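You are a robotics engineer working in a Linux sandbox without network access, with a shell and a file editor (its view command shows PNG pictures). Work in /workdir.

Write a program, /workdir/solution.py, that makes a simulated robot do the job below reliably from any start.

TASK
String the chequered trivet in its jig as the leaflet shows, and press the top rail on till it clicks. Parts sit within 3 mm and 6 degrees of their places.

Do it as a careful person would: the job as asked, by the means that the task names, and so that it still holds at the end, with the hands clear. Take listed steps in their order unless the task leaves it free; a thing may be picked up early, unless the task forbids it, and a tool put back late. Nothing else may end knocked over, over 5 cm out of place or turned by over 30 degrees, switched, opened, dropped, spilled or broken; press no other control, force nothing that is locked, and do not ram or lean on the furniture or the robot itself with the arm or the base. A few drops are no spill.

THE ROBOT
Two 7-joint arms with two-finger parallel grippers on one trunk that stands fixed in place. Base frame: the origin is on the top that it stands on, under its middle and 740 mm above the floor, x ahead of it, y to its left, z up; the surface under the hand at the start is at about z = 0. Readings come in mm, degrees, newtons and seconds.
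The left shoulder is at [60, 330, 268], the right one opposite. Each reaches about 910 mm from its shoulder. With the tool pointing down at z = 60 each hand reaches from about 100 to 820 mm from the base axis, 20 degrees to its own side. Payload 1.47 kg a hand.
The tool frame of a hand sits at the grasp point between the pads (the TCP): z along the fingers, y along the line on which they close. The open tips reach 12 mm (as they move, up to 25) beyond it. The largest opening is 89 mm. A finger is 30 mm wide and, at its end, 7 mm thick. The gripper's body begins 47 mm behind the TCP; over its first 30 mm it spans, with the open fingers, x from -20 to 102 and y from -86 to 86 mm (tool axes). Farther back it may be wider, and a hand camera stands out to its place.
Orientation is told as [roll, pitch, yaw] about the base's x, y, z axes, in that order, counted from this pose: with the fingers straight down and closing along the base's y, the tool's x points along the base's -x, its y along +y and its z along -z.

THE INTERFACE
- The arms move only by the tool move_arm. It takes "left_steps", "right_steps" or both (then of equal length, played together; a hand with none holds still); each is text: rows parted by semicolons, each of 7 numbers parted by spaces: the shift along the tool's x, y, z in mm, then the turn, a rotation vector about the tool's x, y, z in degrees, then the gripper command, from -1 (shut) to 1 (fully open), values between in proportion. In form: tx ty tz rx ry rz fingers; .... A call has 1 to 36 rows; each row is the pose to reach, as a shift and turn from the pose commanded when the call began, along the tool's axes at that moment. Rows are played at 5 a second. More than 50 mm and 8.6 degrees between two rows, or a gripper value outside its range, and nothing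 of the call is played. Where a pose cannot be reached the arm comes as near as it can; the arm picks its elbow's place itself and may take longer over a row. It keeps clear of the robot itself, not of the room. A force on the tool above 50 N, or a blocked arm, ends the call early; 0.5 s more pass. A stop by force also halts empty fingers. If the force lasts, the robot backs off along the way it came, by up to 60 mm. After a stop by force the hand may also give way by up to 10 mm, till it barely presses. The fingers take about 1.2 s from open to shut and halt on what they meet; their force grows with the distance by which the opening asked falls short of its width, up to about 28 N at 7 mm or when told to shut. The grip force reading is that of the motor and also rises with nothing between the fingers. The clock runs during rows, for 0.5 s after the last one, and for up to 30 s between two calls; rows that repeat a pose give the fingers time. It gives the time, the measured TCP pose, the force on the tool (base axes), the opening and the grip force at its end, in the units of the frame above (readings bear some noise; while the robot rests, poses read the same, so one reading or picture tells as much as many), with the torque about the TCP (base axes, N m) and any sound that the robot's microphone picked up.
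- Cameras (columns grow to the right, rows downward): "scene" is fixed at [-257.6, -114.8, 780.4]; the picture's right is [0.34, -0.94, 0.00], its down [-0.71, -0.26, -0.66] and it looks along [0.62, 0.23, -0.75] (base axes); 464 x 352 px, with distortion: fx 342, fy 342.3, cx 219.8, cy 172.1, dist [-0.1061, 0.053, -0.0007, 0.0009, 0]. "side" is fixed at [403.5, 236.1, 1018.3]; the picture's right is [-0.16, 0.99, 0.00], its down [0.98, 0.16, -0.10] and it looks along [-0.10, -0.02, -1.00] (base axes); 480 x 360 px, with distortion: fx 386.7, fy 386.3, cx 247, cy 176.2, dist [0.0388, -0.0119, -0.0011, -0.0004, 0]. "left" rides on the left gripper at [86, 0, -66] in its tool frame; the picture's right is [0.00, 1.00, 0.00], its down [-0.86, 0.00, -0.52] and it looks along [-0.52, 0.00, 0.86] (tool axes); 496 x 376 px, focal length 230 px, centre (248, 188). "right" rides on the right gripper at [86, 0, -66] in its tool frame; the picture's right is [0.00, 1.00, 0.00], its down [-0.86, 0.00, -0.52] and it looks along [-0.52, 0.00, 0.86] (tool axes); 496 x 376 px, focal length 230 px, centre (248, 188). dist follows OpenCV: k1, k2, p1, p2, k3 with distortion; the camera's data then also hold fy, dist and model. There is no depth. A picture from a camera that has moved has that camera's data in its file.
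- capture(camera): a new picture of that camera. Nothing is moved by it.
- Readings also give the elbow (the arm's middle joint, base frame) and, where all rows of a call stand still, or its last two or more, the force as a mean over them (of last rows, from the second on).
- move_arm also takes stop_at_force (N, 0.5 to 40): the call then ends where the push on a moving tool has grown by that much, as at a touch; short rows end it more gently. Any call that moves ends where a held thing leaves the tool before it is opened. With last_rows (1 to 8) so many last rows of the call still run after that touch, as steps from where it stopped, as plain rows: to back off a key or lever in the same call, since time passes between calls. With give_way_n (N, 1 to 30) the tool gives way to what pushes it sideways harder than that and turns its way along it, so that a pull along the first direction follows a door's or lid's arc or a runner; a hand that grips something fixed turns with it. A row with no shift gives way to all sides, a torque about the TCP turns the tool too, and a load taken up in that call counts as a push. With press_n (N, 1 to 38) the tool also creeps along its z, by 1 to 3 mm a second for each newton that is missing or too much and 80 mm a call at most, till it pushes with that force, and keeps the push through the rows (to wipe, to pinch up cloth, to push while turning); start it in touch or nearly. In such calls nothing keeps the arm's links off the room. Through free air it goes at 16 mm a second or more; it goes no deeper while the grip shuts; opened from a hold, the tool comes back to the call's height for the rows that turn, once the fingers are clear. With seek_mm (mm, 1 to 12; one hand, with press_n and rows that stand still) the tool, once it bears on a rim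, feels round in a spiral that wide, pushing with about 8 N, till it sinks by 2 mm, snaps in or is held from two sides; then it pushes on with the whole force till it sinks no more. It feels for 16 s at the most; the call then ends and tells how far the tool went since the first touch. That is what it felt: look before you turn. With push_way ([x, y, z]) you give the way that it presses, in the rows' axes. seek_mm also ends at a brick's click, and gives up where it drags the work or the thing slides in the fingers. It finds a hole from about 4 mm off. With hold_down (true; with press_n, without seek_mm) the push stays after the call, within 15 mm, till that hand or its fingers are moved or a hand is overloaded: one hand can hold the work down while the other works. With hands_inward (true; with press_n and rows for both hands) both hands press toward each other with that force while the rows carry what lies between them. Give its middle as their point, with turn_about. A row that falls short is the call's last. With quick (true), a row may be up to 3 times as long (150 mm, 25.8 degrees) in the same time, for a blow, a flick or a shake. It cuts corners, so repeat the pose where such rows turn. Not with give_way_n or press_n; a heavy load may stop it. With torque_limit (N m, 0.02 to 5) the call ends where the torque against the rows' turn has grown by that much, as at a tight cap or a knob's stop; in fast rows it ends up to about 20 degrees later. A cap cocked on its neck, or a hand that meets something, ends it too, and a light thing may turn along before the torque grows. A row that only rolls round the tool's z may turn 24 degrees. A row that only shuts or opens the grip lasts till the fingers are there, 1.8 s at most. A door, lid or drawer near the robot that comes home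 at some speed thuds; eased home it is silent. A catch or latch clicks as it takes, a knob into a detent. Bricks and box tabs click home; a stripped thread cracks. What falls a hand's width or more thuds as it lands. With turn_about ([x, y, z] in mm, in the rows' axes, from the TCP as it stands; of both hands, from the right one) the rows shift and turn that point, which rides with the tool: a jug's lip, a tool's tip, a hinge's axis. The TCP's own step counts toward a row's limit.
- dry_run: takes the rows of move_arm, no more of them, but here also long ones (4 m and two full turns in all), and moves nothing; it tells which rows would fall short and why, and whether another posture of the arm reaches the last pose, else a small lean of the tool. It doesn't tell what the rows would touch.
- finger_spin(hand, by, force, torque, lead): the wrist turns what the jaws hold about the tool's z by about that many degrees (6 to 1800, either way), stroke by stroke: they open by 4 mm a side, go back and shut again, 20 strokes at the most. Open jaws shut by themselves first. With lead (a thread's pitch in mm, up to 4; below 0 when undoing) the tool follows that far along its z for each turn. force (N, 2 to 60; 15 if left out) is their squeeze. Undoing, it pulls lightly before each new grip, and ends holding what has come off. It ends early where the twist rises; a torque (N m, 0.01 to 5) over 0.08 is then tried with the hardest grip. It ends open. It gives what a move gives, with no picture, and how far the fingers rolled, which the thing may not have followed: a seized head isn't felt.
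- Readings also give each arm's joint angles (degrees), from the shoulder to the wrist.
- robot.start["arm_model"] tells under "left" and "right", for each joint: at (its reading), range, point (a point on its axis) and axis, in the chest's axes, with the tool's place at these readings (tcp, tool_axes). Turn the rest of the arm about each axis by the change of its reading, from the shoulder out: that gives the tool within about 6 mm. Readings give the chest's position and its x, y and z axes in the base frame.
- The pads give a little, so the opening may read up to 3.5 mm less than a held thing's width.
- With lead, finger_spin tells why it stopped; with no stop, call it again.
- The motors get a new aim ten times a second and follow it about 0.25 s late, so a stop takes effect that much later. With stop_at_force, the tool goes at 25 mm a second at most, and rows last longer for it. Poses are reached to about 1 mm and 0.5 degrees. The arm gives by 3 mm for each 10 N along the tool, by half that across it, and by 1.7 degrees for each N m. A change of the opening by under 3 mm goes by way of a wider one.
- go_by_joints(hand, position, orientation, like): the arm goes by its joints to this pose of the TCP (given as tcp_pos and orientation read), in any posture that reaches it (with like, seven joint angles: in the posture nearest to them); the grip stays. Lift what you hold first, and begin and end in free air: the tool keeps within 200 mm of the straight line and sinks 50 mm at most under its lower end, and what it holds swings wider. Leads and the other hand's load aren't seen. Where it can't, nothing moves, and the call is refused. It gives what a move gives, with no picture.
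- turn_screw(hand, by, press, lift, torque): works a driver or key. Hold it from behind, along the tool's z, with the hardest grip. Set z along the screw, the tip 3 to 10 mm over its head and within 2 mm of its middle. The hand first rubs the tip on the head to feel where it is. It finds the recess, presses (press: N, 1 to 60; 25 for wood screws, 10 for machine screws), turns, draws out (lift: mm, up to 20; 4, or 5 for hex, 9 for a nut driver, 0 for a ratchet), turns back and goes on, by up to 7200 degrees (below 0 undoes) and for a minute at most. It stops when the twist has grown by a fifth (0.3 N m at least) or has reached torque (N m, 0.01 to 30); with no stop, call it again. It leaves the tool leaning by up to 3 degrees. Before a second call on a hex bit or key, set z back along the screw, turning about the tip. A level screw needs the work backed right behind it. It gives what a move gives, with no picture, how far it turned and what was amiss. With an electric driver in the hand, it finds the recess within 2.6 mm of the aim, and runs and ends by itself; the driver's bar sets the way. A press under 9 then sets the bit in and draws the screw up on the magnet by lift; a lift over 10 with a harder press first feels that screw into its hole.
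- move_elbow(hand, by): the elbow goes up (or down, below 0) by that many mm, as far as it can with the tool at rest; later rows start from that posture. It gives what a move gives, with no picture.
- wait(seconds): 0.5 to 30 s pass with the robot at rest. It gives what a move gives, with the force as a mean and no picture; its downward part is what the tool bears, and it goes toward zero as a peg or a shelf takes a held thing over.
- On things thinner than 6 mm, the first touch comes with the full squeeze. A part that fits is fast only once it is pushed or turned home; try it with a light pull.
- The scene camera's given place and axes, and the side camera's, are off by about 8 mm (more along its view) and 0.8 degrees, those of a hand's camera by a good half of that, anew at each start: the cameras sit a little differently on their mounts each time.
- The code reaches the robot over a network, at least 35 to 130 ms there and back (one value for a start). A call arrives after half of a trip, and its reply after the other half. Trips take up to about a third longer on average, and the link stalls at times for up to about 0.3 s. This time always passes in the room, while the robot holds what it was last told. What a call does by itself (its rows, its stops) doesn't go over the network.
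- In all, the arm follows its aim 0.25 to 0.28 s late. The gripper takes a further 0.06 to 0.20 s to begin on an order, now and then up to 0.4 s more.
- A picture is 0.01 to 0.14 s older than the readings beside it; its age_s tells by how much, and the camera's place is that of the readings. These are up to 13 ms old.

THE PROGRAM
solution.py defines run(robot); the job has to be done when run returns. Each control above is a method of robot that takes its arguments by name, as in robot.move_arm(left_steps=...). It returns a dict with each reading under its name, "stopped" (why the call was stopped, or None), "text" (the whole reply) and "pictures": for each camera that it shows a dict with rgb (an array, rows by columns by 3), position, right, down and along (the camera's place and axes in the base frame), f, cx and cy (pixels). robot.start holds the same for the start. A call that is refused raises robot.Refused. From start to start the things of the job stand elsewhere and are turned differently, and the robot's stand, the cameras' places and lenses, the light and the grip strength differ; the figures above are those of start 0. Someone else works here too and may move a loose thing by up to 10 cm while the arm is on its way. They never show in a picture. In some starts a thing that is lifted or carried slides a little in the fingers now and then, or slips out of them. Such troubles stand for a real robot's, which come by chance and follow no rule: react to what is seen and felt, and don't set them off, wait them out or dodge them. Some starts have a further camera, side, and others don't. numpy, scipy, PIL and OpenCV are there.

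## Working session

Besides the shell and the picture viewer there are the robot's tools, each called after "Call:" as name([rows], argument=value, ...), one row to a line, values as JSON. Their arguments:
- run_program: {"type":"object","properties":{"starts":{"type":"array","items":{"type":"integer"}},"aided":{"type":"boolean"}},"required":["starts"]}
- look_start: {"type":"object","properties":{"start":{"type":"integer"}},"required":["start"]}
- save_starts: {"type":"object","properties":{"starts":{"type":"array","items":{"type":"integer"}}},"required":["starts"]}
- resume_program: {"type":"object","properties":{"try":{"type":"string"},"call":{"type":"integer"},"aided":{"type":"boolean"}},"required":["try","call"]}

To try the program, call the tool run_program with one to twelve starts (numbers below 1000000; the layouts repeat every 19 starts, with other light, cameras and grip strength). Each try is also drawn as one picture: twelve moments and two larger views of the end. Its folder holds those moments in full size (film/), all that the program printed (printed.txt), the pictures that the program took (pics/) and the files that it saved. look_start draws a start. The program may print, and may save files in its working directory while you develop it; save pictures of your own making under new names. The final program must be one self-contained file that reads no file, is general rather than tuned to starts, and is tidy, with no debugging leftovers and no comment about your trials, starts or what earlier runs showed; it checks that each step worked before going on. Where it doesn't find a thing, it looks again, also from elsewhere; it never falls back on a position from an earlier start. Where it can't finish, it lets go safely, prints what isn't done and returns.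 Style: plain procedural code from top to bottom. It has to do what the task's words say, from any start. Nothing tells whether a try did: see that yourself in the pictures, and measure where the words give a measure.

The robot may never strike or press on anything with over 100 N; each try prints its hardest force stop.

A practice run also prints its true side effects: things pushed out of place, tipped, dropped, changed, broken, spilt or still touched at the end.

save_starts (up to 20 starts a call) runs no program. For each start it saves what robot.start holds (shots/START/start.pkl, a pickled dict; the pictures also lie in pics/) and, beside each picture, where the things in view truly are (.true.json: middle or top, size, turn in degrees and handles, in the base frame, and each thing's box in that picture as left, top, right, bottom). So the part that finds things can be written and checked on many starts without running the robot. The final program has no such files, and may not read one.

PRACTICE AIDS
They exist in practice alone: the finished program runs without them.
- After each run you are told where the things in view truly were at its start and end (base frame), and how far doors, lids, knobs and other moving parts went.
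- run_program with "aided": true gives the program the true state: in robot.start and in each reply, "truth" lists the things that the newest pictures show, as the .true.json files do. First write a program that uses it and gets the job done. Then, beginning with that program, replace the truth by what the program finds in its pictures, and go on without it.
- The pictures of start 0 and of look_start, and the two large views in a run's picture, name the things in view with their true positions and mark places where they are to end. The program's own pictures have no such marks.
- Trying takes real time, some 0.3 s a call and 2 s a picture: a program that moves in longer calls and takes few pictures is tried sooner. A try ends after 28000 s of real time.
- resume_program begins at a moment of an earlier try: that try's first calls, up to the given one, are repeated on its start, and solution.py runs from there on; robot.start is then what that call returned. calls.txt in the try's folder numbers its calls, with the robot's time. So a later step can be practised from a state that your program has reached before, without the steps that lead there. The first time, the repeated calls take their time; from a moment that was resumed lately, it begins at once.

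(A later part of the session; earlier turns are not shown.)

Call:
run_program(starts=[17,74,93,112,131,150,169,188], aided=true)

```text
start 17: the program ran to its end; ended at 218 s after 153 calls; force stops 0; side effects: none; picture: runs/009_start17/film.png
truly, at the start (base frame, mm): rod rail middle [410.0, 182.0, 72.0], turned -88.0 degrees; large pale block middle [394.0, 321.0, 19.0], turned -70.0 degrees; large dark block middle [299.0, 126.0, 10.0], turned -163.0 degrees; large pale block middle [416.0, -32.0, 19.0], turned 150.0 degrees; large dark block middle [195.0, -191.0, 10.0], turned -69.0 degrees; large pale block middle [248.0, 121.0, 19.0], turned -114.0 degrees; large dark block middle [226.0, -67.0, 10.0], turned -118.0 degrees; large pale block middle [238.0, 200.0, 19.0], turned 136.0 degrees; large dark block middle [428.0, 54.0, 10.0], turned 77.0 degrees; large pale block middle [465.0, 112.0, 19.0], turned 174.0 degrees; large dark block middle [497.0, -278.0, 10.0], turned 148.0 degrees; large pale block middle [347.0, 173.0, 19.0], turned -31.0 degrees; large dark block middle [321.0, -284.0, 10.0], turned 138.0 degrees; top rail middle [414.0, -218.0, 10.0], turned 96.0 degrees; rail holder middle [410.0, 182.0, 13.0], turned -88.0 degrees; trivet leaflet middle [620.0, 61.0, 133.0], turned -91.0 degrees
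truly, at the end (base frame, mm): rod rail middle [412.0, 183.0, 72.0], turned -88.0 degrees; large pale block middle [394.0, 321.0, 19.0], turned -70.0 degrees; large dark block middle [299.0, 126.0, 10.0], turned -163.0 degrees; large pale block middle [388.0, -27.0, 19.0], turned 130.0 degrees; large dark block middle [197.0, -191.0, 10.0], turned -69.0 degrees; large pale block middle [249.0, 121.0, 19.0], turned -114.0 degrees; large dark block middle [226.0, -67.0, 10.0], turned -118.0 degrees; large pale block middle [239.0, 198.0, 19.0], turned 136.0 degrees; large dark block middle [429.0, 54.0, 10.0], turned 77.0 degrees; large pale block middle [465.0, 112.0, 19.0], turned 174.0 degrees; large dark block middle [497.0, -278.0, 10.0], turned 148.0 degrees; large pale block middle [347.0, 173.0, 19.0], turned -31.0 degrees; large dark block middle [322.0, -285.0, 10.0], turned 138.0 degrees; top rail middle [390.0, -152.0, 10.0], turned 94.0 degrees; trivet leaflet middle [620.0, 61.0, 133.0], turned -91.0 degrees; rail holder middle [411.0, 182.0, 13.0], turned -88.0 degrees

start 74: the program ran to its end; ended at 225 s after 153 calls; force stops 0; side effects: none; picture: runs/009_start74/film.png
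truly, at the start (base frame, mm): rod rail middle [410.0, 182.0, 72.0], turned -88.0 degrees; large pale block middle [394.0, 321.0, 19.0], turned -70.0 degrees; large dark block middle [299.0, 126.0, 10.0], turned -163.0 degrees; large pale block middle [416.0, -32.0, 19.0], turned 150.0 degrees; large dark block middle [195.0, -191.0, 10.0], turned -69.0 degrees; large pale block middle [248.0, 121.0, 19.0], turned -114.0 degrees; large dark block middle [226.0, -67.0, 10.0], turned -118.0 degrees; large pale block middle [238.0, 200.0, 19.0], turned 136.0 degrees; large dark block middle [428.0, 54.0, 10.0], turned 77.0 degrees; large pale block middle [465.0, 112.0, 19.0], turned 174.0 degrees; large dark block middle [497.0, -278.0, 10.0], turned 148.0 degrees; large pale block middle [347.0, 173.0, 19.0], turned -31.0 degrees; large dark block middle [321.0, -284.0, 10.0], turned 138.0 degrees; top rail middle [414.0, -218.0, 10.0], turned 96.0 degrees; rail holder middle [410.0, 182.0, 13.0], turned -88.0 degrees; trivet leaflet middle [620.0, 61.0, 133.0], turned -91.0 degrees
truly, at the end (base frame, mm): rod rail middle [409.0, 183.0, 72.0], turned -88.0 degrees; large pale block middle [394.0, 321.0, 19.0], turned -70.0 degrees; large dark block middle [299.0, 125.0, 10.0], turned -163.0 degrees; large pale block middle [415.0, -30.0, 19.0], turned 150.0 degrees; large dark block middle [194.0, -192.0, 10.0], turned -69.0 degrees; large pale block middle [249.0, 124.0, 19.0], turned -114.0 degrees; large dark block middle [227.0, -67.0, 10.0], turned -118.0 degrees; large pale block middle [238.0, 199.0, 19.0], turned 136.0 degrees; large dark block middle [428.0, 52.0, 10.0], turned 77.0 degrees; large pale block middle [465.0, 112.0, 19.0], turned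 174.0 degrees; large dark block middle [497.0, -278.0, 10.0], turned 148.0 degrees; large pale block middle [347.0, 173.0, 19.0], turned -31.0 degrees; large dark block middle [320.0, -285.0, 10.0], turned 138.0 degrees; top rail middle [416.0, -219.0, 10.0], turned 96.0 degrees; trivet leaflet middle [620.0, 61.0, 133.0], turned -91.0 degrees; rail holder middle [408.0, 184.0, 13.0], turned -88.0 degrees

start 93: the program ran to its end; ended at 224 s after 153 calls; force stops 0; side effects: none; picture: runs/009_start93/film.png
truly, at the start (base frame, mm): rod rail middle [410.0, 182.0, 72.0], turned -88.0 degrees; large pale block middle [394.0, 321.0, 19.0], turned -70.0 degrees; large dark block middle [299.0, 126.0, 10.0], turned -163.0 degrees; large pale block middle [416.0, -32.0, 19.0], turned 150.0 degrees; large dark block middle [195.0, -191.0, 10.0], turned -69.0 degrees; large pale block middle [248.0, 121.0, 19.0], turned -114.0 degrees; large dark block middle [226.0, -67.0, 10.0], turned -118.0 degrees; large pale block middle [238.0, 200.0, 19.0], turned 136.0 degrees; large dark block middle [428.0, 54.0, 10.0], turned 77.0 degrees; large pale block middle [465.0, 112.0, 19.0], turned 174.0 degrees; large dark block middle [497.0, -278.0, 10.0], turned 148.0 degrees; large pale block middle [347.0, 173.0, 19.0], turned -31.0 degrees; large dark block middle [321.0, -284.0, 10.0], turned 138.0 degrees; top rail middle [414.0, -218.0, 10.0], turned 96.0 degrees; rail holder middle [410.0, 182.0, 13.0], turned -88.0 degrees; trivet leaflet middle [620.0, 61.0, 133.0], turned -91.0 degrees
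truly, at the end (base frame, mm): rod rail middle [409.0, 185.0, 72.0], turned -88.0 degrees; large pale block middle [394.0, 321.0, 19.0], turned -70.0 degrees; large dark block middle [299.0, 125.0, 10.0], turned -163.0 degrees; large pale block middle [413.0, -34.0, 19.0], turned 150.0 degrees; large dark block middle [196.0, -191.0, 10.0], turned -69.0 degrees; large pale block middle [248.0, 122.0, 19.0], turned -114.0 degrees; large dark block middle [225.0, -67.0, 10.0], turned -118.0 degrees; large pale block middle [237.0, 201.0, 19.0], turned 136.0 degrees; large dark block middle [429.0, 53.0, 10.0], turned 77.0 degrees; large pale block middle [465.0, 112.0, 19.0], turned 174.0 degrees; large dark block middle [497.0, -278.0, 10.0], turned 148.0 degrees; large pale block middle [347.0, 173.0, 19.0], turned -31.0 degrees; large dark block middle [319.0, -285.0, 10.0], turned 138.0 degrees; top rail middle [413.0, -219.0, 10.0], turned 96.0 degrees; trivet leaflet middle [620.0, 61.0, 133.0], turned -91.0 degrees; rail holder middle [409.0, 184.0, 13.0], turned -88.0 degrees

start 112: the program ran to its end; ended at 216 s after 144 calls; force stops 0; side effects: none; picture: runs/009_start112/film.png
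truly, at the start (base frame, mm): rod rail middle [410.0, 182.0, 72.0], turned -88.0 degrees; large pale block middle [394.0, 320.0, 19.0], turned -70.0 degrees; large dark block middle [299.0, 125.0, 10.0], turned -163.0 degrees; large pale block middle [416.0, -32.0, 19.0], turned 150.0 degrees; large dark block middle [194.0, -191.0, 10.0], turned -69.0 degrees; large pale block middle [248.0, 121.0, 19.0], turned -114.0 degrees; large dark block middle [226.0, -67.0, 10.0], turned -118.0 degrees; large pale block middle [238.0, 200.0, 19.0], turned 136.0 degrees; large dark block middle [428.0, 54.0, 10.0], turned 77.0 degrees; large pale block middle [465.0, 112.0, 19.0], turned 174.0 degrees; large dark block middle [497.0, -278.0, 10.0], turned 148.0 degrees; large pale block middle [347.0, 173.0, 19.0], turned -31.0 degrees; large dark block middle [321.0, -284.0, 10.0], turned 138.0 degrees; top rail middle [414.0, -218.0, 10.0], turned 96.0 degrees; rail holder middle [410.0, 182.0, 13.0], turned -88.0 degrees; trivet leaflet middle [620.0, 61.0, 133.0], turned -91.0 degrees
truly, at the end (base frame, mm): rod rail middle [410.0, 181.0, 72.0], turned -88.0 degrees; large pale block middle [394.0, 320.0, 19.0], turned -70.0 degrees; large dark block middle [299.0, 126.0, 10.0], turned -163.0 degrees; large pale block middle [415.0, -31.0, 19.0], turned 150.0 degrees; large dark block middle [192.0, -193.0, 10.0], turned -69.0 degrees; large pale block middle [248.0, 123.0, 19.0], turned -114.0 degrees; large dark block middle [227.0, -69.0, 10.0], turned -118.0 degrees; large pale block middle [238.0, 201.0, 19.0], turned 136.0 degrees; large dark block middle [426.0, 49.0, 10.0], turned 77.0 degrees; large pale block middle [465.0, 112.0, 19.0], turned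 174.0 degrees; large dark block middle [497.0, -278.0, 10.0], turned 148.0 degrees; large pale block middle [347.0, 173.0, 19.0], turned -31.0 degrees; large dark block middle [322.0, -284.0, 10.0], turned 138.0 degrees; top rail middle [417.0, -219.0, 10.0], turned 96.0 degrees; trivet leaflet middle [620.0, 61.0, 133.0], turned -91.0 degrees; rail holder middle [409.0, 181.0, 13.0], turned -88.0 degrees

start 131: the program ran to its end; ended at 218 s after 153 calls; force stops 0; side effects: none; picture: runs/009_start131/film.png
truly, at the start (base frame, mm): rod rail middle [410.0, 182.0, 72.0], turned -88.0 degrees; large pale block middle [394.0, 321.0, 19.0], turned -70.0 degrees; large dark block middle [299.0, 126.0, 10.0], turned -163.0 degrees; large pale block middle [416.0, -32.0, 19.0], turned 150.0 degrees; large dark block middle [195.0, -191.0, 10.0], turned -69.0 degrees; large pale block middle [248.0, 121.0, 19.0], turned -114.0 degrees; large dark block middle [226.0, -67.0, 10.0], turned -118.0 degrees; large pale block middle [238.0, 200.0, 19.0], turned 136.0 degrees; large dark block middle [428.0, 54.0, 10.0], turned 77.0 degrees; large pale block middle [465.0, 112.0, 19.0], turned 174.0 degrees; large dark block middle [497.0, -278.0, 10.0], turned 148.0 degrees; large pale block middle [347.0, 173.0, 19.0], turned -31.0 degrees; large dark block middle [321.0, -284.0, 10.0], turned 138.0 degrees; top rail middle [414.0, -218.0, 10.0], turned 96.0 degrees; rail holder middle [410.0, 182.0, 13.0], turned -88.0 degrees; trivet leaflet middle [620.0, 61.0, 133.0], turned -91.0 degrees
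truly, at the end (base frame, mm): rod rail middle [410.0, 183.0, 72.0], turned -88.0 degrees; large pale block middle [394.0, 321.0, 19.0], turned -70.0 degrees; large dark block middle [299.0, 127.0, 10.0], turned -163.0 degrees; large pale block middle [417.0, -33.0, 19.0], turned 150.0 degrees; large dark block middle [194.0, -190.0, 10.0], turned -69.0 degrees; large pale block middle [249.0, 122.0, 19.0], turned -114.0 degrees; large dark block middle [227.0, -67.0, 10.0], turned -118.0 degrees; large pale block middle [239.0, 199.0, 19.0], turned 136.0 degrees; large dark block middle [429.0, 54.0, 10.0], turned 77.0 degrees; large pale block middle [465.0, 112.0, 19.0], turned 174.0 degrees; large dark block middle [497.0, -278.0, 10.0], turned 148.0 degrees; large pale block middle [347.0, 173.0, 19.0], turned -31.0 degrees; large dark block middle [322.0, -285.0, 10.0], turned 138.0 degrees; top rail middle [413.0, -218.0, 10.0], turned 96.0 degrees; trivet leaflet middle [620.0, 61.0, 133.0], turned -91.0 degrees; rail holder middle [410.0, 183.0, 13.0], turned -88.0 degrees

start 150: the program ran to its end; ended at 214 s after 153 calls; force stops 0; side effects: none; picture: runs/009_start150/film.png
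truly, at the start (base frame, mm): rod rail middle [410.0, 182.0, 72.0], turned -88.0 degrees; large pale block middle [394.0, 321.0, 19.0], turned -70.0 degrees; large dark block middle [299.0, 126.0, 10.0], turned -163.0 degrees; large pale block middle [416.0, -32.0, 19.0], turned 150.0 degrees; large dark block middle [195.0, -191.0, 10.0], turned -69.0 degrees; large pale block middle [248.0, 121.0, 19.0], turned -114.0 degrees; large dark block middle [226.0, -67.0, 10.0], turned -118.0 degrees; large pale block middle [238.0, 200.0, 19.0], turned 136.0 degrees; large dark block middle [428.0, 54.0, 10.0], turned 77.0 degrees; large pale block middle [465.0, 112.0, 19.0], turned 174.0 degrees; large dark block middle [497.0, -278.0, 10.0], turned 148.0 degrees; large pale block middle [347.0, 173.0, 19.0], turned -31.0 degrees; large dark block middle [321.0, -284.0, 10.0], turned 138.0 degrees; top rail middle [414.0, -218.0, 10.0], turned 96.0 degrees; rail holder middle [410.0, 182.0, 13.0], turned -88.0 degrees; trivet leaflet middle [620.0, 61.0, 133.0], turned -91.0 degrees
truly, at the end (base frame, mm): rod rail middle [410.0, 180.0, 72.0], turned -88.0 degrees; large pale block middle [394.0, 321.0, 19.0], turned -70.0 degrees; large dark block middle [300.0, 126.0, 10.0], turned -163.0 degrees; large pale block middle [510.0, -107.0, 10.0], turned 105.0 degrees; large dark block middle [195.0, -192.0, 10.0], turned -69.0 degrees; large pale block middle [248.0, 122.0, 19.0], turned -114.0 degrees; large dark block middle [226.0, -66.0, 10.0], turned -118.0 degrees; large pale block middle [239.0, 200.0, 19.0], turned 136.0 degrees; large dark block middle [429.0, 54.0, 10.0], turned 77.0 degrees; large pale block middle [465.0, 112.0, 19.0], turned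 174.0 degrees; large dark block middle [497.0, -278.0, 10.0], turned 148.0 degrees; large pale block middle [347.0, 173.0, 19.0], turned -31.0 degrees; large dark block middle [321.0, -285.0, 10.0], turned 138.0 degrees; top rail middle [415.0, -218.0, 10.0], turned 96.0 degrees; trivet leaflet middle [620.0, 61.0, 133.0], turned -91.0 degrees; rail holder middle [409.0, 181.0, 13.0], turned -88.0 degrees

start 169: the program ran to its end; ended at 226 s after 153 calls; force stops 0; side effects: none; picture: runs/009_start169/film.png
truly, at the start (base frame, mm): rod rail middle [410.0, 182.0, 72.0], turned -88.0 degrees; large pale block middle [394.0, 321.0, 19.0], turned -70.0 degrees; large dark block middle [299.0, 126.0, 10.0], turned -163.0 degrees; large pale block middle [416.0, -32.0, 19.0], turned 150.0 degrees; large dark block middle [195.0, -191.0, 10.0], turned -69.0 degrees; large pale block middle [248.0, 121.0, 19.0], turned -114.0 degrees; large dark block middle [226.0, -67.0, 10.0], turned -118.0 degrees; large pale block middle [238.0, 200.0, 19.0], turned 136.0 degrees; large dark block middle [428.0, 54.0, 10.0], turned 77.0 degrees; large pale block middle [465.0, 112.0, 19.0], turned 174.0 degrees; large dark block middle [497.0, -278.0, 10.0], turned 148.0 degrees; large pale block middle [347.0, 173.0, 19.0], turned -31.0 degrees; large dark block middle [321.0, -284.0, 10.0], turned 138.0 degrees; top rail middle [414.0, -218.0, 10.0], turned 96.0 degrees; rail holder middle [410.0, 182.0, 13.0], turned -88.0 degrees; trivet leaflet middle [620.0, 61.0, 133.0], turned -91.0 degrees
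truly, at the end (base frame, mm): rod rail middle [411.0, 181.0, 72.0], turned -88.0 degrees; large pale block middle [394.0, 321.0, 19.0], turned -70.0 degrees; large dark block middle [295.0, 127.0, 10.0], turned -163.0 degrees; large pale block middle [414.0, -30.0, 19.0], turned 150.0 degrees; large dark block middle [195.0, -193.0, 10.0], turned -69.0 degrees; large pale block middle [248.0, 120.0, 19.0], turned -114.0 degrees; large dark block middle [226.0, -67.0, 10.0], turned -118.0 degrees; large pale block middle [239.0, 200.0, 19.0], turned 136.0 degrees; large dark block middle [428.0, 53.0, 10.0], turned 77.0 degrees; large pale block middle [465.0, 112.0, 19.0], turned 174.0 degrees; large dark block middle [497.0, -278.0, 10.0], turned 148.0 degrees; large pale block middle [347.0, 173.0, 19.0], turned -31.0 degrees; large dark block middle [321.0, -285.0, 10.0], turned 138.0 degrees; top rail middle [414.0, -219.0, 10.0], turned 96.0 degrees; trivet leaflet middle [620.0, 61.0, 133.0], turned -91.0 degrees; rail holder middle [410.0, 180.0, 13.0], turned -88.0 degrees

start 188: the program ran to its end; ended at 213 s after 153 calls; force stops 0; side effects: none; picture: runs/009_start188/film.png
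truly, at the start (base frame, mm): rod rail middle [410.0, 182.0, 72.0], turned -88.0 degrees; large pale block middle [394.0, 320.0, 19.0], turned -70.0 degrees; large dark block middle [299.0, 125.0, 10.0], turned -163.0 degrees; large pale block middle [416.0, -32.0, 19.0], turned 150.0 degrees; large dark block middle [194.0, -191.0, 10.0], turned -69.0 degrees; large pale block middle [248.0, 121.0, 19.0], turned -114.0 degrees; large dark block middle [226.0, -67.0, 10.0], turned -118.0 degrees; large pale block middle [238.0, 200.0, 19.0], turned 136.0 degrees; large dark block middle [428.0, 54.0, 10.0], turned 77.0 degrees; large pale block middle [465.0, 112.0, 19.0], turned 174.0 degrees; large dark block middle [497.0, -278.0, 10.0], turned 148.0 degrees; large pale block middle [347.0, 173.0, 19.0], turned -31.0 degrees; large dark block middle [321.0, -284.0, 10.0], turned 138.0 degrees; top rail middle [414.0, -218.0, 10.0], turned 96.0 degrees; rail holder middle [410.0, 182.0, 13.0], turned -88.0 degrees; trivet leaflet middle [620.0, 61.0, 133.0], turned -91.0 degrees
truly, at the end (base frame, mm): rod rail middle [411.0, 182.0, 72.0], turned -88.0 degrees; large pale block middle [394.0, 320.0, 19.0], turned -70.0 degrees; large dark block middle [299.0, 125.0, 10.0], turned -163.0 degrees; large pale block middle [415.0, -31.0, 19.0], turned 150.0 degrees; large dark block middle [194.0, -190.0, 10.0], turned -69.0 degrees; large pale block middle [247.0, 121.0, 19.0], turned -114.0 degrees; large dark block middle [225.0, -68.0, 10.0], turned -118.0 degrees; large pale block middle [240.0, 198.0, 19.0], turned 136.0 degrees; large dark block middle [428.0, 54.0, 10.0], turned 77.0 degrees; large pale block middle [465.0, 112.0, 19.0], turned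 174.0 degrees; large dark block middle [497.0, -278.0, 10.0], turned 148.0 degrees; large pale block middle [347.0, 173.0, 19.0], turned -31.0 degrees; large dark block middle [319.0, -284.0, 10.0], turned 138.0 degrees; top rail middle [414.0, -218.0, 10.0], turned 96.0 degrees; trivet leaflet middle [620.0, 61.0, 133.0], turned -91.0 degrees; rail holder middle [410.0, 182.0, 13.0], turned -88.0 degrees
```

```bash
cd /workdir; python3 - <<'E'
import glob,re
for D in sorted(glob.glob('runs/009_*')):
    print(D)
    for l in open(D+'/out.txt'):
        if l.startswith('REAL'): print(l.strip())
        if not l.startswith('EV'): continue
        if 'cycle' in l:
            o=eval(l[l.index('['):])
            if max(abs(a[0]-o[0][0])+abs(a[1]-o[0][1])+abs(a[2]) for a in o)<2.2: print('.',end='');continue
        print(l.strip()[:260])
E
```

```text
runs/009_start112
.....EV cycle dark [(3.0, 15.2, 0, 12.3, ''), (3.3, 18.2, 1, 12.3, ''), (3.7, 17.7, 1, 12.3, ''), (3.4, 17.6, 1, 12.3, ''), (3.3, 18.2, 1, 12.3, '')]
.EV cycle top rail [(-2.5, 17.7, 0, 12.6, ''), (-3.0, 17.9, 0, 12.6, ''), (-2.5, 20.1, 1, 12.6, ''), (-2.6, 19.8, 1, 12.6, ''), (-2.8, 19.0, 0, 12.6, '')]
...EV moved top rail [ 414. -218.] {'name': 'top rail', 'centre': [417.0, -219.0, 10.0], 'size': [117.0, 12.0, 19.0], 'yaw': 96.0, 'tilt': 0, 'foot_top_z': [0.0, 19.0]}
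REAL 335.68956685066223 1797965940.5100007
runs/009_start131
............REAL 359.5660469532013 1797965915.2287934
runs/009_start150
.EV cycle pale [(-0.1, 16.9, 0, 12.7, ''), (-0.6, 16.2, 0, 12.7, ''), (-0.7, 16.1, 1, 12.7, ''), (-0.2, 17.1, 0, 12.7, ''), (-0.2, 16.3, 0, 12.7, '')]
EV cycle pale [(-1.1, 16.8, 0, 12.4, ''), (-1.1, 16.3, 0, 12.4, ''), (-0.9, 18.8, 0, 12.4, ''), (-0.3, 18.4, 0, 12.4, ''), (-0.3, 17.8, 0, 12.4, '')]
....EV cycle top rail [(-0.3, 16.9, 0, 12.9, ''), (0.0, 16.7, 0, 12.9, ''), (-0.7, 17.3, 0, 12.9, ''), (-0.1, 19.4, 0, 12.9, ''), (-0.7, 19.3, 0, 12.9, '')]
EV cycle dark [(0.9, 16.5, 0, 12.5, ''), (0.5, 17.3, 0, 12.5, ''), (1.0, 17.3, 1, 12.5, ''), (0.6, 18.1, 0, 12.5, ''), (0.1, 18.1, 0, 12.5, '')]
.EV stop stopped in row 8 (right hand): the held thing left the tool; the commanded pose is now the measured one
EV cycle pale [(1.1, 17.5, 0, 12.3, ''), (-0.0, 17.3, 0, 12.3, ''), (0.5, 17.4, 0, 12.3, ''), (-118.7, 158.7, 90, 0.0, 'STOP'), (-117.8, 67.3, 90, 0.0, '')]
.REAL 339.94540095329285 1797965943.398671
runs/009_start169
.........EV cycle dark [(-1.6, 17.3, 0, 12.3, ''), (-0.6, 17.7, 0, 12.3, ''), (-1.3, 20.2, 1, 12.3, ''), (-1.5, 19.3, 0, 12.3, ''), (-0.7, 18.8, 0, 12.3, '')]
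..REAL 363.7498378753662 1797965916.111975
runs/009_start17
......EV cycle pale [(1.3, 16.6, 0, 12.4, ''), (2.0, 16.7, 0, 12.4, ''), (1.3, 16.8, 0, 12.4, ''), (1.2, 16.6, 0, 12.4, ''), (1.7, 18.6, 0, 12.4, '')]
.EV cycle dark [(0.1, 17.3, 0, 12.3, ''), (0.9, 18.5, 0, 12.3, ''), (0.3, 19.1, 0, 12.3, ''), (0.9, 18.9, 0, 12.3, ''), (0.4, 18.3, 0, 12.3, '')]
.EV stop stopped in row 8 (right hand): the held thing left the tool; the commanded pose is now the measured one
EV cycle pale [(0.2, 18.0, 0, 12.5, ''), (-0.3, 17.2, 0, 12.5, ''), (-21.1, 150.9, 0, 0.5, 'STOP'), (27.5, 151.1, 0, 0.5, ''), (27.0, 55.5, 0, 0.5, '')]
EV stop stopped in row 1 (right hand): the held thing left the tool; the commanded pose is now the measured one
EV cycle top rail [(0.9, 17.8, 0, 12.3, ''), (1.3, 18.4, 0, 12.3, ''), (0.8, 18.4, 0, 12.3, ''), (68.4, 161.8, 0, 0.0, ''), (69.1, 160.6, 0, 0.0, 'STOP')]
REAL 340.34402561187744 1797965943.0498893
runs/009_start188
............REAL 356.7125198841095 1797965915.2067683
runs/009_start74
.......EV cycle top rail [(-2.7, 17.1, 0, 12.2, ''), (-2.5, 19.1, 1, 12.2, ''), (-2.8, 19.2, 1, 12.2, ''), (-2.6, 19.3, 0, 12.2, ''), (-3.3, 18.8, 0, 12.2, '')]
...EV cycle top rail [(0.9, 17.3, 0, 12.2, ''), (0.6, 19.8, 0, 12.2, ''), (0.5, 19.5, 0, 12.2, ''), (0.7, 20.0, 0, 12.2, ''), (0.8, 19.5, 0, 12.2, '')]
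REAL 349.0985140800476 1797965942.422271
runs/009_start93
............REAL 366.8199667930603 1797965915.215046
```

```bash
cd /workdir && ls && ls dev runs v | head -120 && cat solution.py && cat dev/base0.py && cat truth.py
```

```text
dev
pics
plot_lay.py
runs
shots
solution.py
start0
truth.py
v
dev:
ba0.py
ba17.pkl
base0.py
col.py
meas.py
mont.py

runs:
002_start17
003_start17
004_start17
005_start17
006_start17
008_start36
008_start55
009_start112
009_start131
009_start150
009_start169
009_start17
009_start188
009_start74
009_start93

v:
0_left.png
0_right.png
0_scene.png
0_side.png
a.png
b.png
lay.png
mont0.png
mont1.png
import numpy as np, pickle, time, os
from scipy.spatial.transform import Rotation as Rot
R0=np.diag([-1.,1,-1])
def rot_of(rpy): return Rot.from_euler('xyz',rpy,degrees=True).as_matrix()@R0
LOG=[]
class Hand:
    def __init__(s,robot,name):
        s.r=robot;s.n=name;s.p=np.array(robot.start[name+'_tcp_pos'],float);s.R=rot_of(robot.start[name+'_orientation']);s.g=1
    def rows(s,p,R,g=None,step=40,turn=8,extra=0):
        g=s.g if g is None else g
        d=s.R.T@(np.array(p,float)-s.p);w=Rot.from_matrix(s.R.T@R).as_rotvec(degrees=True)
        n=int(max(1,np.ceil(np.linalg.norm(d)/step),np.ceil(np.linalg.norm(w)/turn)))
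        rows=[list(d*k/n)+list(w*k/n)+[g] for k in range(1,n+1)]
        rows+=[rows[-1]]*extra
        return ';'.join(' '.join(f'{v:.3f}' for v in r) for r in rows)
    def go(s,p,rpy,g=None,step=40,extra=0,tag='',**kw):
        R=rot_of(rpy) if np.shape(rpy)==(3,) else rpy
        t=time.time()
        r=s.r.move_arm(**{s.n+'_steps':s.rows(p,R,g,step,extra=extra)},**kw)
        s.p=np.array(p,float);s.R=R
        if g is not None:s.g=g
        print(tag,s.n,'cmd',np.round(p,1),rpy if np.shape(rpy)==(3,) else '', '->',r[s.n+'_tcp_pos'],r[s.n+'_orientation'],'F',r[s.n+'_wrist_force'],'gap',r[s.n+'_finger_gap'],r[s.n+'_finger_force'],'t',r['time_s'],r['stopped'],list(r['pictures']),'real %.1f'%(time.time()-t))
        LOG.append((tag,r))
        return r
    def cap(s,tag='',cam=None):
        t=time.time()
        r=s.r.capture(camera=cam or s.n);LOG.append((tag,r));print(tag,'cap',r.get('time_s'),'real %.1f'%(time.time()-t));return r
def save(): pickle.dump(LOG,open('log.pkl','wb'))
import sys
CAM=np.array([86,0,-66.])
def view(target,dist,yaw,pitch,roll=0):
    R=Rot.from_euler('z',yaw,degrees=True).as_matrix()@Rot.from_euler('y',pitch,degrees=True).as_matrix()@Rot.from_euler('x',roll,degrees=True).as_matrix()@R0
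    d=R@np.array([-0.35,0,0.94])
    return np.array(target)-d*dist-R@CAM,R
def G(gap): return gap/44.4-1
def near(r,name,p):
    T=[t for t in r['truth'] if name in t['name']]
    return min(T,key=lambda t:np.linalg.norm(np.array(t['centre'])-p)) if T else None
def cycle(H,name,xy,zg,via,yr):
    r=LOG[-1][1];xy=np.array(xy,float)
    t=near(r,name,np.r_[xy,15])
    if t and np.linalg.norm(t['centre'][:2]-xy)<3: xy=np.array(t['centre'][:2])
    yaw=yr
    H.go(np.r_[xy,175],[0,0,yaw],tag='over',g=G(24));r=H.cap('look')
    t=near(r,name,np.r_[xy,15])
    if t is None or t['tilt'] or np.linalg.norm(t['centre'][:2]-xy)>2: print('EV moved',name,xy,t);return
    r=H.go(np.r_[xy,zg],[0,0,yaw],tag='down',step=30);t=near(r,name,np.r_[xy,15])
    if np.linalg.norm(t['centre'][:2]-xy)>2: print('EV moved late',name,xy,t);H.go(np.r_[xy,175],[0,0,yaw],tag='up');return
    offs=[]
    def note(r):
        p=np.array(r[H.n+'_tcp_pos']);t=near(r,name,p)
        o=rot_of(r[H.n+'_orientation']).T@(t['centre']-p)
        offs.append((round(float(o[0]),1),round(float(o[2]),1),t['tilt'],r[H.n+'_finger_gap'],'STOP' if r['stopped'] else ''))
        if r['stopped']: print('EV stop',r['stopped']);H.p=p;H.R=rot_of(r[H.n+'_orientation'])
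    note(H.go(np.r_[xy,zg],[0,0,yaw],tag='grip',g=-1))
    note(H.go(np.r_[xy,170],[0,0,yaw],tag='lift',step=25))
    note(H.go(np.r_[via,170],[0,0,90 if H.n=='left' else -90],tag='carry'));H.cap('held')
    r=H.go(np.r_[xy,170],[0,0,yaw],tag='back');note(r)
    dz=offs[-1][1]-offs[0][1]
    note(H.go(np.r_[xy,zg+(dz if abs(dz)<30 else 40)],[0,0,yaw],tag='put',step=30))
    H.go(H.p,[0,0,yaw],tag='open',g=G(24))
    H.go(np.r_[H.p[:2],175],[0,0,yaw],tag='up')
    print('EV cycle',name,offs)
def run(robot):
    t0=time.time();sys.stdout=open('out.txt','w')
    L=Hand(robot,'left');R=Hand(robot,'right');LOG.append(('start',robot.start))
    try:
        for H,s in((R,-1),(L,1)):
            for k,(dist,yaw,pitch,roll) in enumerate([(400,30,22,0),(230,90,0,0),(220,20,10,0),(230,160,20,0)]):
                if H is R and k==0: L.go([330,420,320],[0,0,60],tag='park')
                p,Rm=view([330,-10,12],dist,yaw*s,pitch,roll)
                H.go(p,Rm,tag=f'v{k}');H.cap(f'v{k}')
            if H is R: R.go([330,-400,300],[0,0,-60],tag='park')
        L.go([330,0,200],[0,0,90],tag='x')
        cycle(L,'rod rail',[410,182],86,[330,-10],92)
        for name,xy,yaw in [('pale',[416,-31.5],150),('pale',[248,121.6],66),('dark',[299,125.6],17),('dark',[226,-67],62),('dark',[428,54],77),('pale',[238,200],136)]:
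            cycle(L,name,xy,36 if name=='pale' else 27,[330,-10],yaw)
        L.go([330,420,320],[0,0,60],tag='park');R.go([330,-300,200],[0,0,-60],tag='x')
        for name,xy,yaw in [('top rail',[414,-218],-84),('dark',[195,-191],-69),('dark',[321,-284],-42),('pale',[416,-31.5],-30),('top rail',[414,-218],-84)]:
            cycle(R,name,xy,36 if name=='pale' else 27,[330,-10],yaw)
    finally:
        print('REAL',time.time()-t0,t0);sys.stdout.flush()
        save()
import numpy as np, pickle, time, os
from scipy.spatial.transform import Rotation as Rot
R0=np.diag([-1.,1,-1])
def rot_of(rpy): return Rot.from_euler('xyz',rpy,degrees=True).as_matrix()@R0
LOG=[]
class Hand:
    def __init__(s,robot,name):
        s.r=robot;s.n=name;s.p=np.array(robot.start[name+'_tcp_pos'],float);s.R=rot_of(robot.start[name+'_orientation']);s.g=1
    def rows(s,p,R,g=None,step=40,turn=8,extra=0):
        g=s.g if g is None else g
        d=s.R.T@(np.array(p,float)-s.p);w=Rot.from_matrix(s.R.T@R).as_rotvec(degrees=True)
        n=int(max(1,np.ceil(np.linalg.norm(d)/step),np.ceil(np.linalg.norm(w)/turn)))
        rows=[list(d*k/n)+list(w*k/n)+[g] for k in range(1,n+1)]
        rows+=[rows[-1]]*extra
        return ';'.join(' '.join(f'{v:.3f}' for v in r) for r in rows)
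    def go(s,p,rpy,g=None,step=40,extra=0,tag='',**kw):
        R=rot_of(rpy) if np.shape(rpy)==(3,) else rpy
        t=time.time()
        r=s.r.move_arm(**{s.n+'_steps':s.rows(p,R,g,step,extra=extra)},**kw)
        s.p=np.array(p,float);s.R=R
        if g is not None:s.g=g
        print(tag,s.n,'cmd',np.round(p,1),rpy if np.shape(rpy)==(3,) else '', '->',r[s.n+'_tcp_pos'],r[s.n+'_orientation'],'F',r[s.n+'_wrist_force'],'gap',r[s.n+'_finger_gap'],r[s.n+'_finger_force'],'t',r['time_s'],r['stopped'],list(r['pictures']),'real %.1f'%(time.time()-t))
        LOG.append((tag,r))
        return r
    def cap(s,tag='',cam=None):
        t=time.time()
        r=s.r.capture(camera=cam or s.n);LOG.append((tag,r));print(tag,'cap',r.get('time_s'),'real %.1f'%(time.time()-t));return r
def save(): pickle.dump(LOG,open('log.pkl','wb'))
import json,glob
def things(s,base='shots'):
    out=[]
    for f in sorted(glob.glob(f'{base}/{s}/pics/000_*.true.json')):
        for t in json.load(open(f))['things']:
            if not any(o['name']==t['name'] and o['centre']==t['centre'] for o in out): out.append(t)
    return out
```

```bash
cd /workdir && cat dev/ba0.py dev/mont.py dev/col.py; cat shots/17/pics/000_scene.true.json | head -c 3000; ls shots/17 shots/17/pics
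```

```text
import pickle,numpy as np,cv2,sys
from scipy.optimize import least_squares
from scipy.spatial.transform import Rotation as Rot
from scipy import ndimage as ni
sys.path.insert(0,'/workdir')
from truth import things
LOG=pickle.load(open('runs/004_start17/log.pkl','rb'))
V=[(t,c,p) for t,r in LOG for c,p in r['pictures'].items() if t[0] in 'vr']
def cam(p,x):
    A=np.array([p['right'],p['down'],p['along']]).T
    u,_,v=np.linalg.svd(A);A=u@v
    return p['position']+A@x[:3],A@Rot.from_rotvec(x[3:6],degrees=True).as_matrix()
def proj(p,x,P,df=0):
    c,A=cam(p,x);q=(np.atleast_2d(P)-c)@A
    return q[:,:2]/q[:,2:]*(p['f']+df)+[p['cx'],p['cy']]
def back(p,x,uv,z):
    c,A=cam(p,x);d=A@np.array([(uv[0]-p['cx'])/p['f'],(uv[1]-p['cy'])/p['f'],1]);return c+d*(z-c[2])/d[2]
def spot(p,x,P,rad,kind,search):
    # rectify
    s=0.2;n=int((search+rad+2)/s);g=np.arange(-n,n+1)*s
    X,Y=np.meshgrid(g,g);W=np.stack([X+P[0],Y+P[1],X*0+P[2]],-1).reshape(-1,3)
    uv=proj(p,x,W).astype(np.float32).reshape(len(g),len(g),2)
    if uv.min()<0 or uv[...,0].max()>495 or uv[...,1].max()>375: return None
    im=cv2.remap(p['rgb'].astype(np.float32),uv[...,0],uv[...,1],cv2.INTER_CUBIC)
    f=(im[...,0]-im[...,2]) if kind=='s' else im[...,0]
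    m=int((rad+1.5)/s);gg=np.arange(-m,m+1)*s;r=np.hypot(*np.meshgrid(gg,gg))
    T=np.clip((r-rad)/0.8+.5,0,1).astype(np.float32);M=(r<rad+1.5).astype(np.float32)
    c=cv2.matchTemplate(f,T,cv2.TM_CCOEFF_NORMED,mask=M)
    i,j=np.unravel_index(np.nanargmax(c),c.shape)
    if c[i,j]<0.8 or min(i,j)==0 or max(i,j)==c.shape[0]-1: return None
    q=lambda a,b,d:(a-d)/(2*(a-2*b+d))
    o=np.array([j+q(*c[i,j-1:j+2]),i+q(*c[i-1:i+2,j])])+m-n
    return proj(p,x,np.r_[P[:2]+o*s,P[2]])[0]
X={'left':np.zeros(6),'right':np.zeros(6)}
p=V[1][2]
pts=[back(p,X['left'],uv,10) for uv in [(362,113),(353,179),(104,112),(115,178)]]
kinds=['s']*4
for t in things(17):
    c=np.array(t['centre']);a=np.radians(t['yaw']);u=np.array([np.cos(a),np.sin(a),0])
    if 'pale' in t['name']: pts.append(np.r_[c[:2],39]);kinds.append('p')
    if 'dark' in t['name']:
        for s in(-1,1): pts.append(np.r_[c[:2],19.5]+s*9.75*u);kinds.append('d')
pts=np.array(pts);P0=pts.copy()
for it,search in enumerate([9,5,2,1.5]):
    obs=[]
    for vi,(t,c,p) in enumerate(V):
        for k,P in enumerate(pts):
            if it==0 and kinds[k]!='s': continue
            if np.linalg.norm(p['position']-P)>330: continue
            uv=spot(p,X[c],P,3.8 if kinds[k]=='s' else 2.2,kinds[k],search)
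            if uv is not None: obs.append((vi,k,uv))
    def res(z):
        x={'left':z[:6],'right':z[6:12]};Q=z[13:].reshape(-1,3)
        return np.concatenate([proj(V[vi][2],x[V[vi][1]],Q[k],z[12])[0]-uv for vi,k,uv in obs]+[(Q-P0).ravel()*0.01,z[12:13]*(5 if it<3 else .01)])
    s=least_squares(res,np.r_[X['left'],X['right'],0,pts.ravel()],loss='soft_l1',f_scale=.3)
    z=s.x;X={'left':z[:6],'right':z[6:12]};pts=z[13:].reshape(-1,3)
    r=res(z)[:2*len(obs)].reshape(-1,2)
    print(it,len(obs),'rms',np.sqrt((r**2).mean()),'med',np.median(np.abs(r)),np.round(z[:13],2))
for vi,(t,c,p) in enumerate(V):
    m=[i for i,o in enumerate(obs) if o[0]==vi]
    if m: print(t,len(m),np.round(r[m].mean(0),2),np.round(r[m].std(0),2))
for k in range(len(pts)): print(kinds[k],np.round(pts[k],2),np.round(pts[k]-P0[k],1),sum(o[1]==k for o in obs))
pickle.dump((X,pts),open('dev/ba17.pkl','wb'))
import sys,cv2,numpy as np,os
def mont(files,out,scale=1.5,cols=2,rot=False,gamma=1.0,crop=None):
    ims=[]
    for f in files:
        im=cv2.imread(f) if isinstance(f,str) else f
        if crop: im=im[crop[1]:crop[3],crop[0]:crop[2]]
        if rot: im=im[::-1,::-1]
        im=cv2.resize(im,None,fx=scale,fy=scale,interpolation=cv2.INTER_CUBIC)
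        if gamma!=1: im=(255*(im/255.)**gamma).astype(np.uint8)
        im=im.copy()
        if isinstance(f,str): cv2.putText(im,os.path.basename(f),(4,14),0,.45,(0,255,255),1)
        ims.append(im)
    h=max(i.shape[0] for i in ims);w=max(i.shape[1] for i in ims)
    ims=[cv2.copyMakeBorder(i,0,h-i.shape[0],0,w-i.shape[1],0) for i in ims]
    while len(ims)%cols: ims.append(np.zeros_like(ims[0]))
    cv2.imwrite(out,np.vstack([np.hstack(ims[i:i+cols]) for i in range(0,len(ims),cols)]))
if __name__=='__main__':
    import argparse
    a=argparse.ArgumentParser();a.add_argument('files',nargs='+');a.add_argument('-o',default='/workdir/v/m.png');a.add_argument('-s',type=float,default=1.5);a.add_argument('-c',type=int,default=2);a.add_argument('-r',action='store_true');a.add_argument('-g',type=float,default=1);a.add_argument('--crop',type=int,nargs=4)
    x=a.parse_args();mont(x.files,x.o,x.s,x.c,x.r,x.g,x.crop)
import pickle,numpy as np,cv2,sys
sys.path.insert(0,'dev')
from mont import mont
ims=[]
for s in [31,2001,4003,8007,74,93,3002,4]:
    p=pickle.load(open(f'shots/{s}/start.pkl','rb'))['pictures']['right']
    im=cv2.GaussianBlur(p['rgb'].astype(np.float32),(0,0),.7)
    r=np.log((im[...,0]+4)/(im[...,1]+4));b=np.log((im[...,2]+4)/(im[...,1]+4))
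    top=r[:150];m=np.percentile(top,25);mb=np.median(b[:150][top<m+.03])
    print(s,round(m,3),round(mb,3),im[:150].reshape(-1,3).mean(0).round())
    a=cv2.applyColorMap(np.clip((r-m+.1)*255/.8,0,255).astype(np.uint8),cv2.COLORMAP_TURBO)
    c=cv2.applyColorMap(np.clip((mb-b+.2)*255/1.,0,255).astype(np.uint8),cv2.COLORMAP_TURBO)
    ims+=[a[:250],c[:250]]
mont(ims,'v/a.png',.95,4)
{"time_s": 0.0, "things": [{"name": "rod rail", "centre": [410.0, 182.0, 72.0], "size": [117.0, 12.0, 108.0], "yaw": -88.0, "tilt": 0, "foot_top_z": [18.0, 126.0], "box": [151, 109, 191, 158]}, {"name": "large pale block", "centre": [394.0, 321.0, 19.0], "size": [19.0, 12.0, 39.0], "yaw": -70.0, "tilt": 0, "foot_top_z": [0.0, 39.0], "box": [122, 124, 133, 139]}, {"name": "large dark block", "centre": [299.0, 126.0, 10.0], "size": [39.0, 12.0, 19.0], "yaw": -163.0, "tilt": 0, "foot_top_z": [0.0, 19.0], "box": [155, 179, 166, 197]}, {"name": "large pale block", "centre": [416.0, -32.0, 19.0], "size": [19.0, 12.0, 39.0], "yaw": 150.0, "tilt": 0, "foot_top_z": [0.0, 39.0], "box": [238, 176, 247, 192]}, {"name": "large dark block", "centre": [195.0, -191.0, 10.0], "size": [39.0, 12.0, 19.0], "yaw": -69.0, "tilt": 0, "foot_top_z": [0.0, 19.0], "box": [238, 283, 259, 297]}, {"name": "large pale block", "centre": [248.0, 121.0, 19.0], "size": [19.0, 12.0, 39.0], "yaw": -114.0, "tilt": 0, "foot_top_z": [0.0, 39.0], "box": [143, 191, 152, 209]}, {"name": "large dark block", "centre": [226.0, -67.0, 10.0], "size": [39.0, 12.0, 19.0], "yaw": -118.0, "tilt": 0, "foot_top_z": [0.0, 19.0], "box": [201, 239, 214, 258]}, {"name": "large pale block", "centre": [238.0, 200.0, 19.0], "size": [19.0, 12.0, 39.0], "yaw": 136.0, "tilt": 0, "foot_top_z": [0.0, 39.0], "box": [114, 180, 125, 195]}, {"name": "large dark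 block", "centre": [428.0, 54.0, 10.0], "size": [39.0, 12.0, 19.0], "yaw": 77.0, "tilt": 0, "foot_top_z": [0.0, 19.0], "box": [209, 161, 223, 176]}, {"name": "large pale block", "centre": [465.0, 112.0, 19.0], "size": [19.0, 12.0, 39.0], "yaw": 174.0, "tilt": 0, "foot_top_z": [0.0, 39.0], "box": [202, 140, 210, 156]}, {"name": "large dark block", "centre": [497.0, -278.0, 10.0], "size": [39.0, 12.0, 19.0], "yaw": 148.0, "tilt": 0, "foot_top_z": [0.0, 19.0], "box": [344, 205, 361, 217]}, {"name": "large pale block", "centre": [347.0, 173.0, 19.0], "size": [19.0, 12.0, 39.0], "yaw": -31.0, "tilt": 0, "foot_top_z": [0.0, 39.0], "box": [153, 157, 163, 173]}, {"name": "large dark block", "centre": [321.0, -284.0, 10.0], "size": [39.0, 12.0, 19.0], "yaw": 138.0, "tilt": 0, "foot_top_z": [0.0, 19.0], "box": [310, 261, 330, 274]}, {"name": "top rail", "centre": [414.0, -218.0, 10.0], "size": [117.0, 12.0, 19.0], "yaw": 96.0, "tilt": 0, "foot_top_z": [0.0, 19.0], "box": [287, 209, 338, 238]}, {"name": "rail holder", "centre": [410.0, 182.0, 13.0], "size": [148.0, 52.0, 26.0], "yaw": -88.0, "tilt": 0, "foot_top_z": [0.0, 26.0], "box": [143, 133, 201, 171]}, {"name": "trivet leaflet", "centre": [620.0, 61.0, 133.0], "size": [420.0, 193.0, 265.0], "yaw": -91.0, "tilt": 0, "foot_top_z": [0.0, 265.0], "box": [174, 9, 340, 182]}]}shots/17:
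pics
start.pkl

shots/17/pics:
000_left.json
000_left.png
000_left.true.json
000_right.json
000_right.png
000_right.true.json
000_scene.json
000_scene.png
000_scene.true.json
000_side.json
000_side.png
000_side.true.json
```

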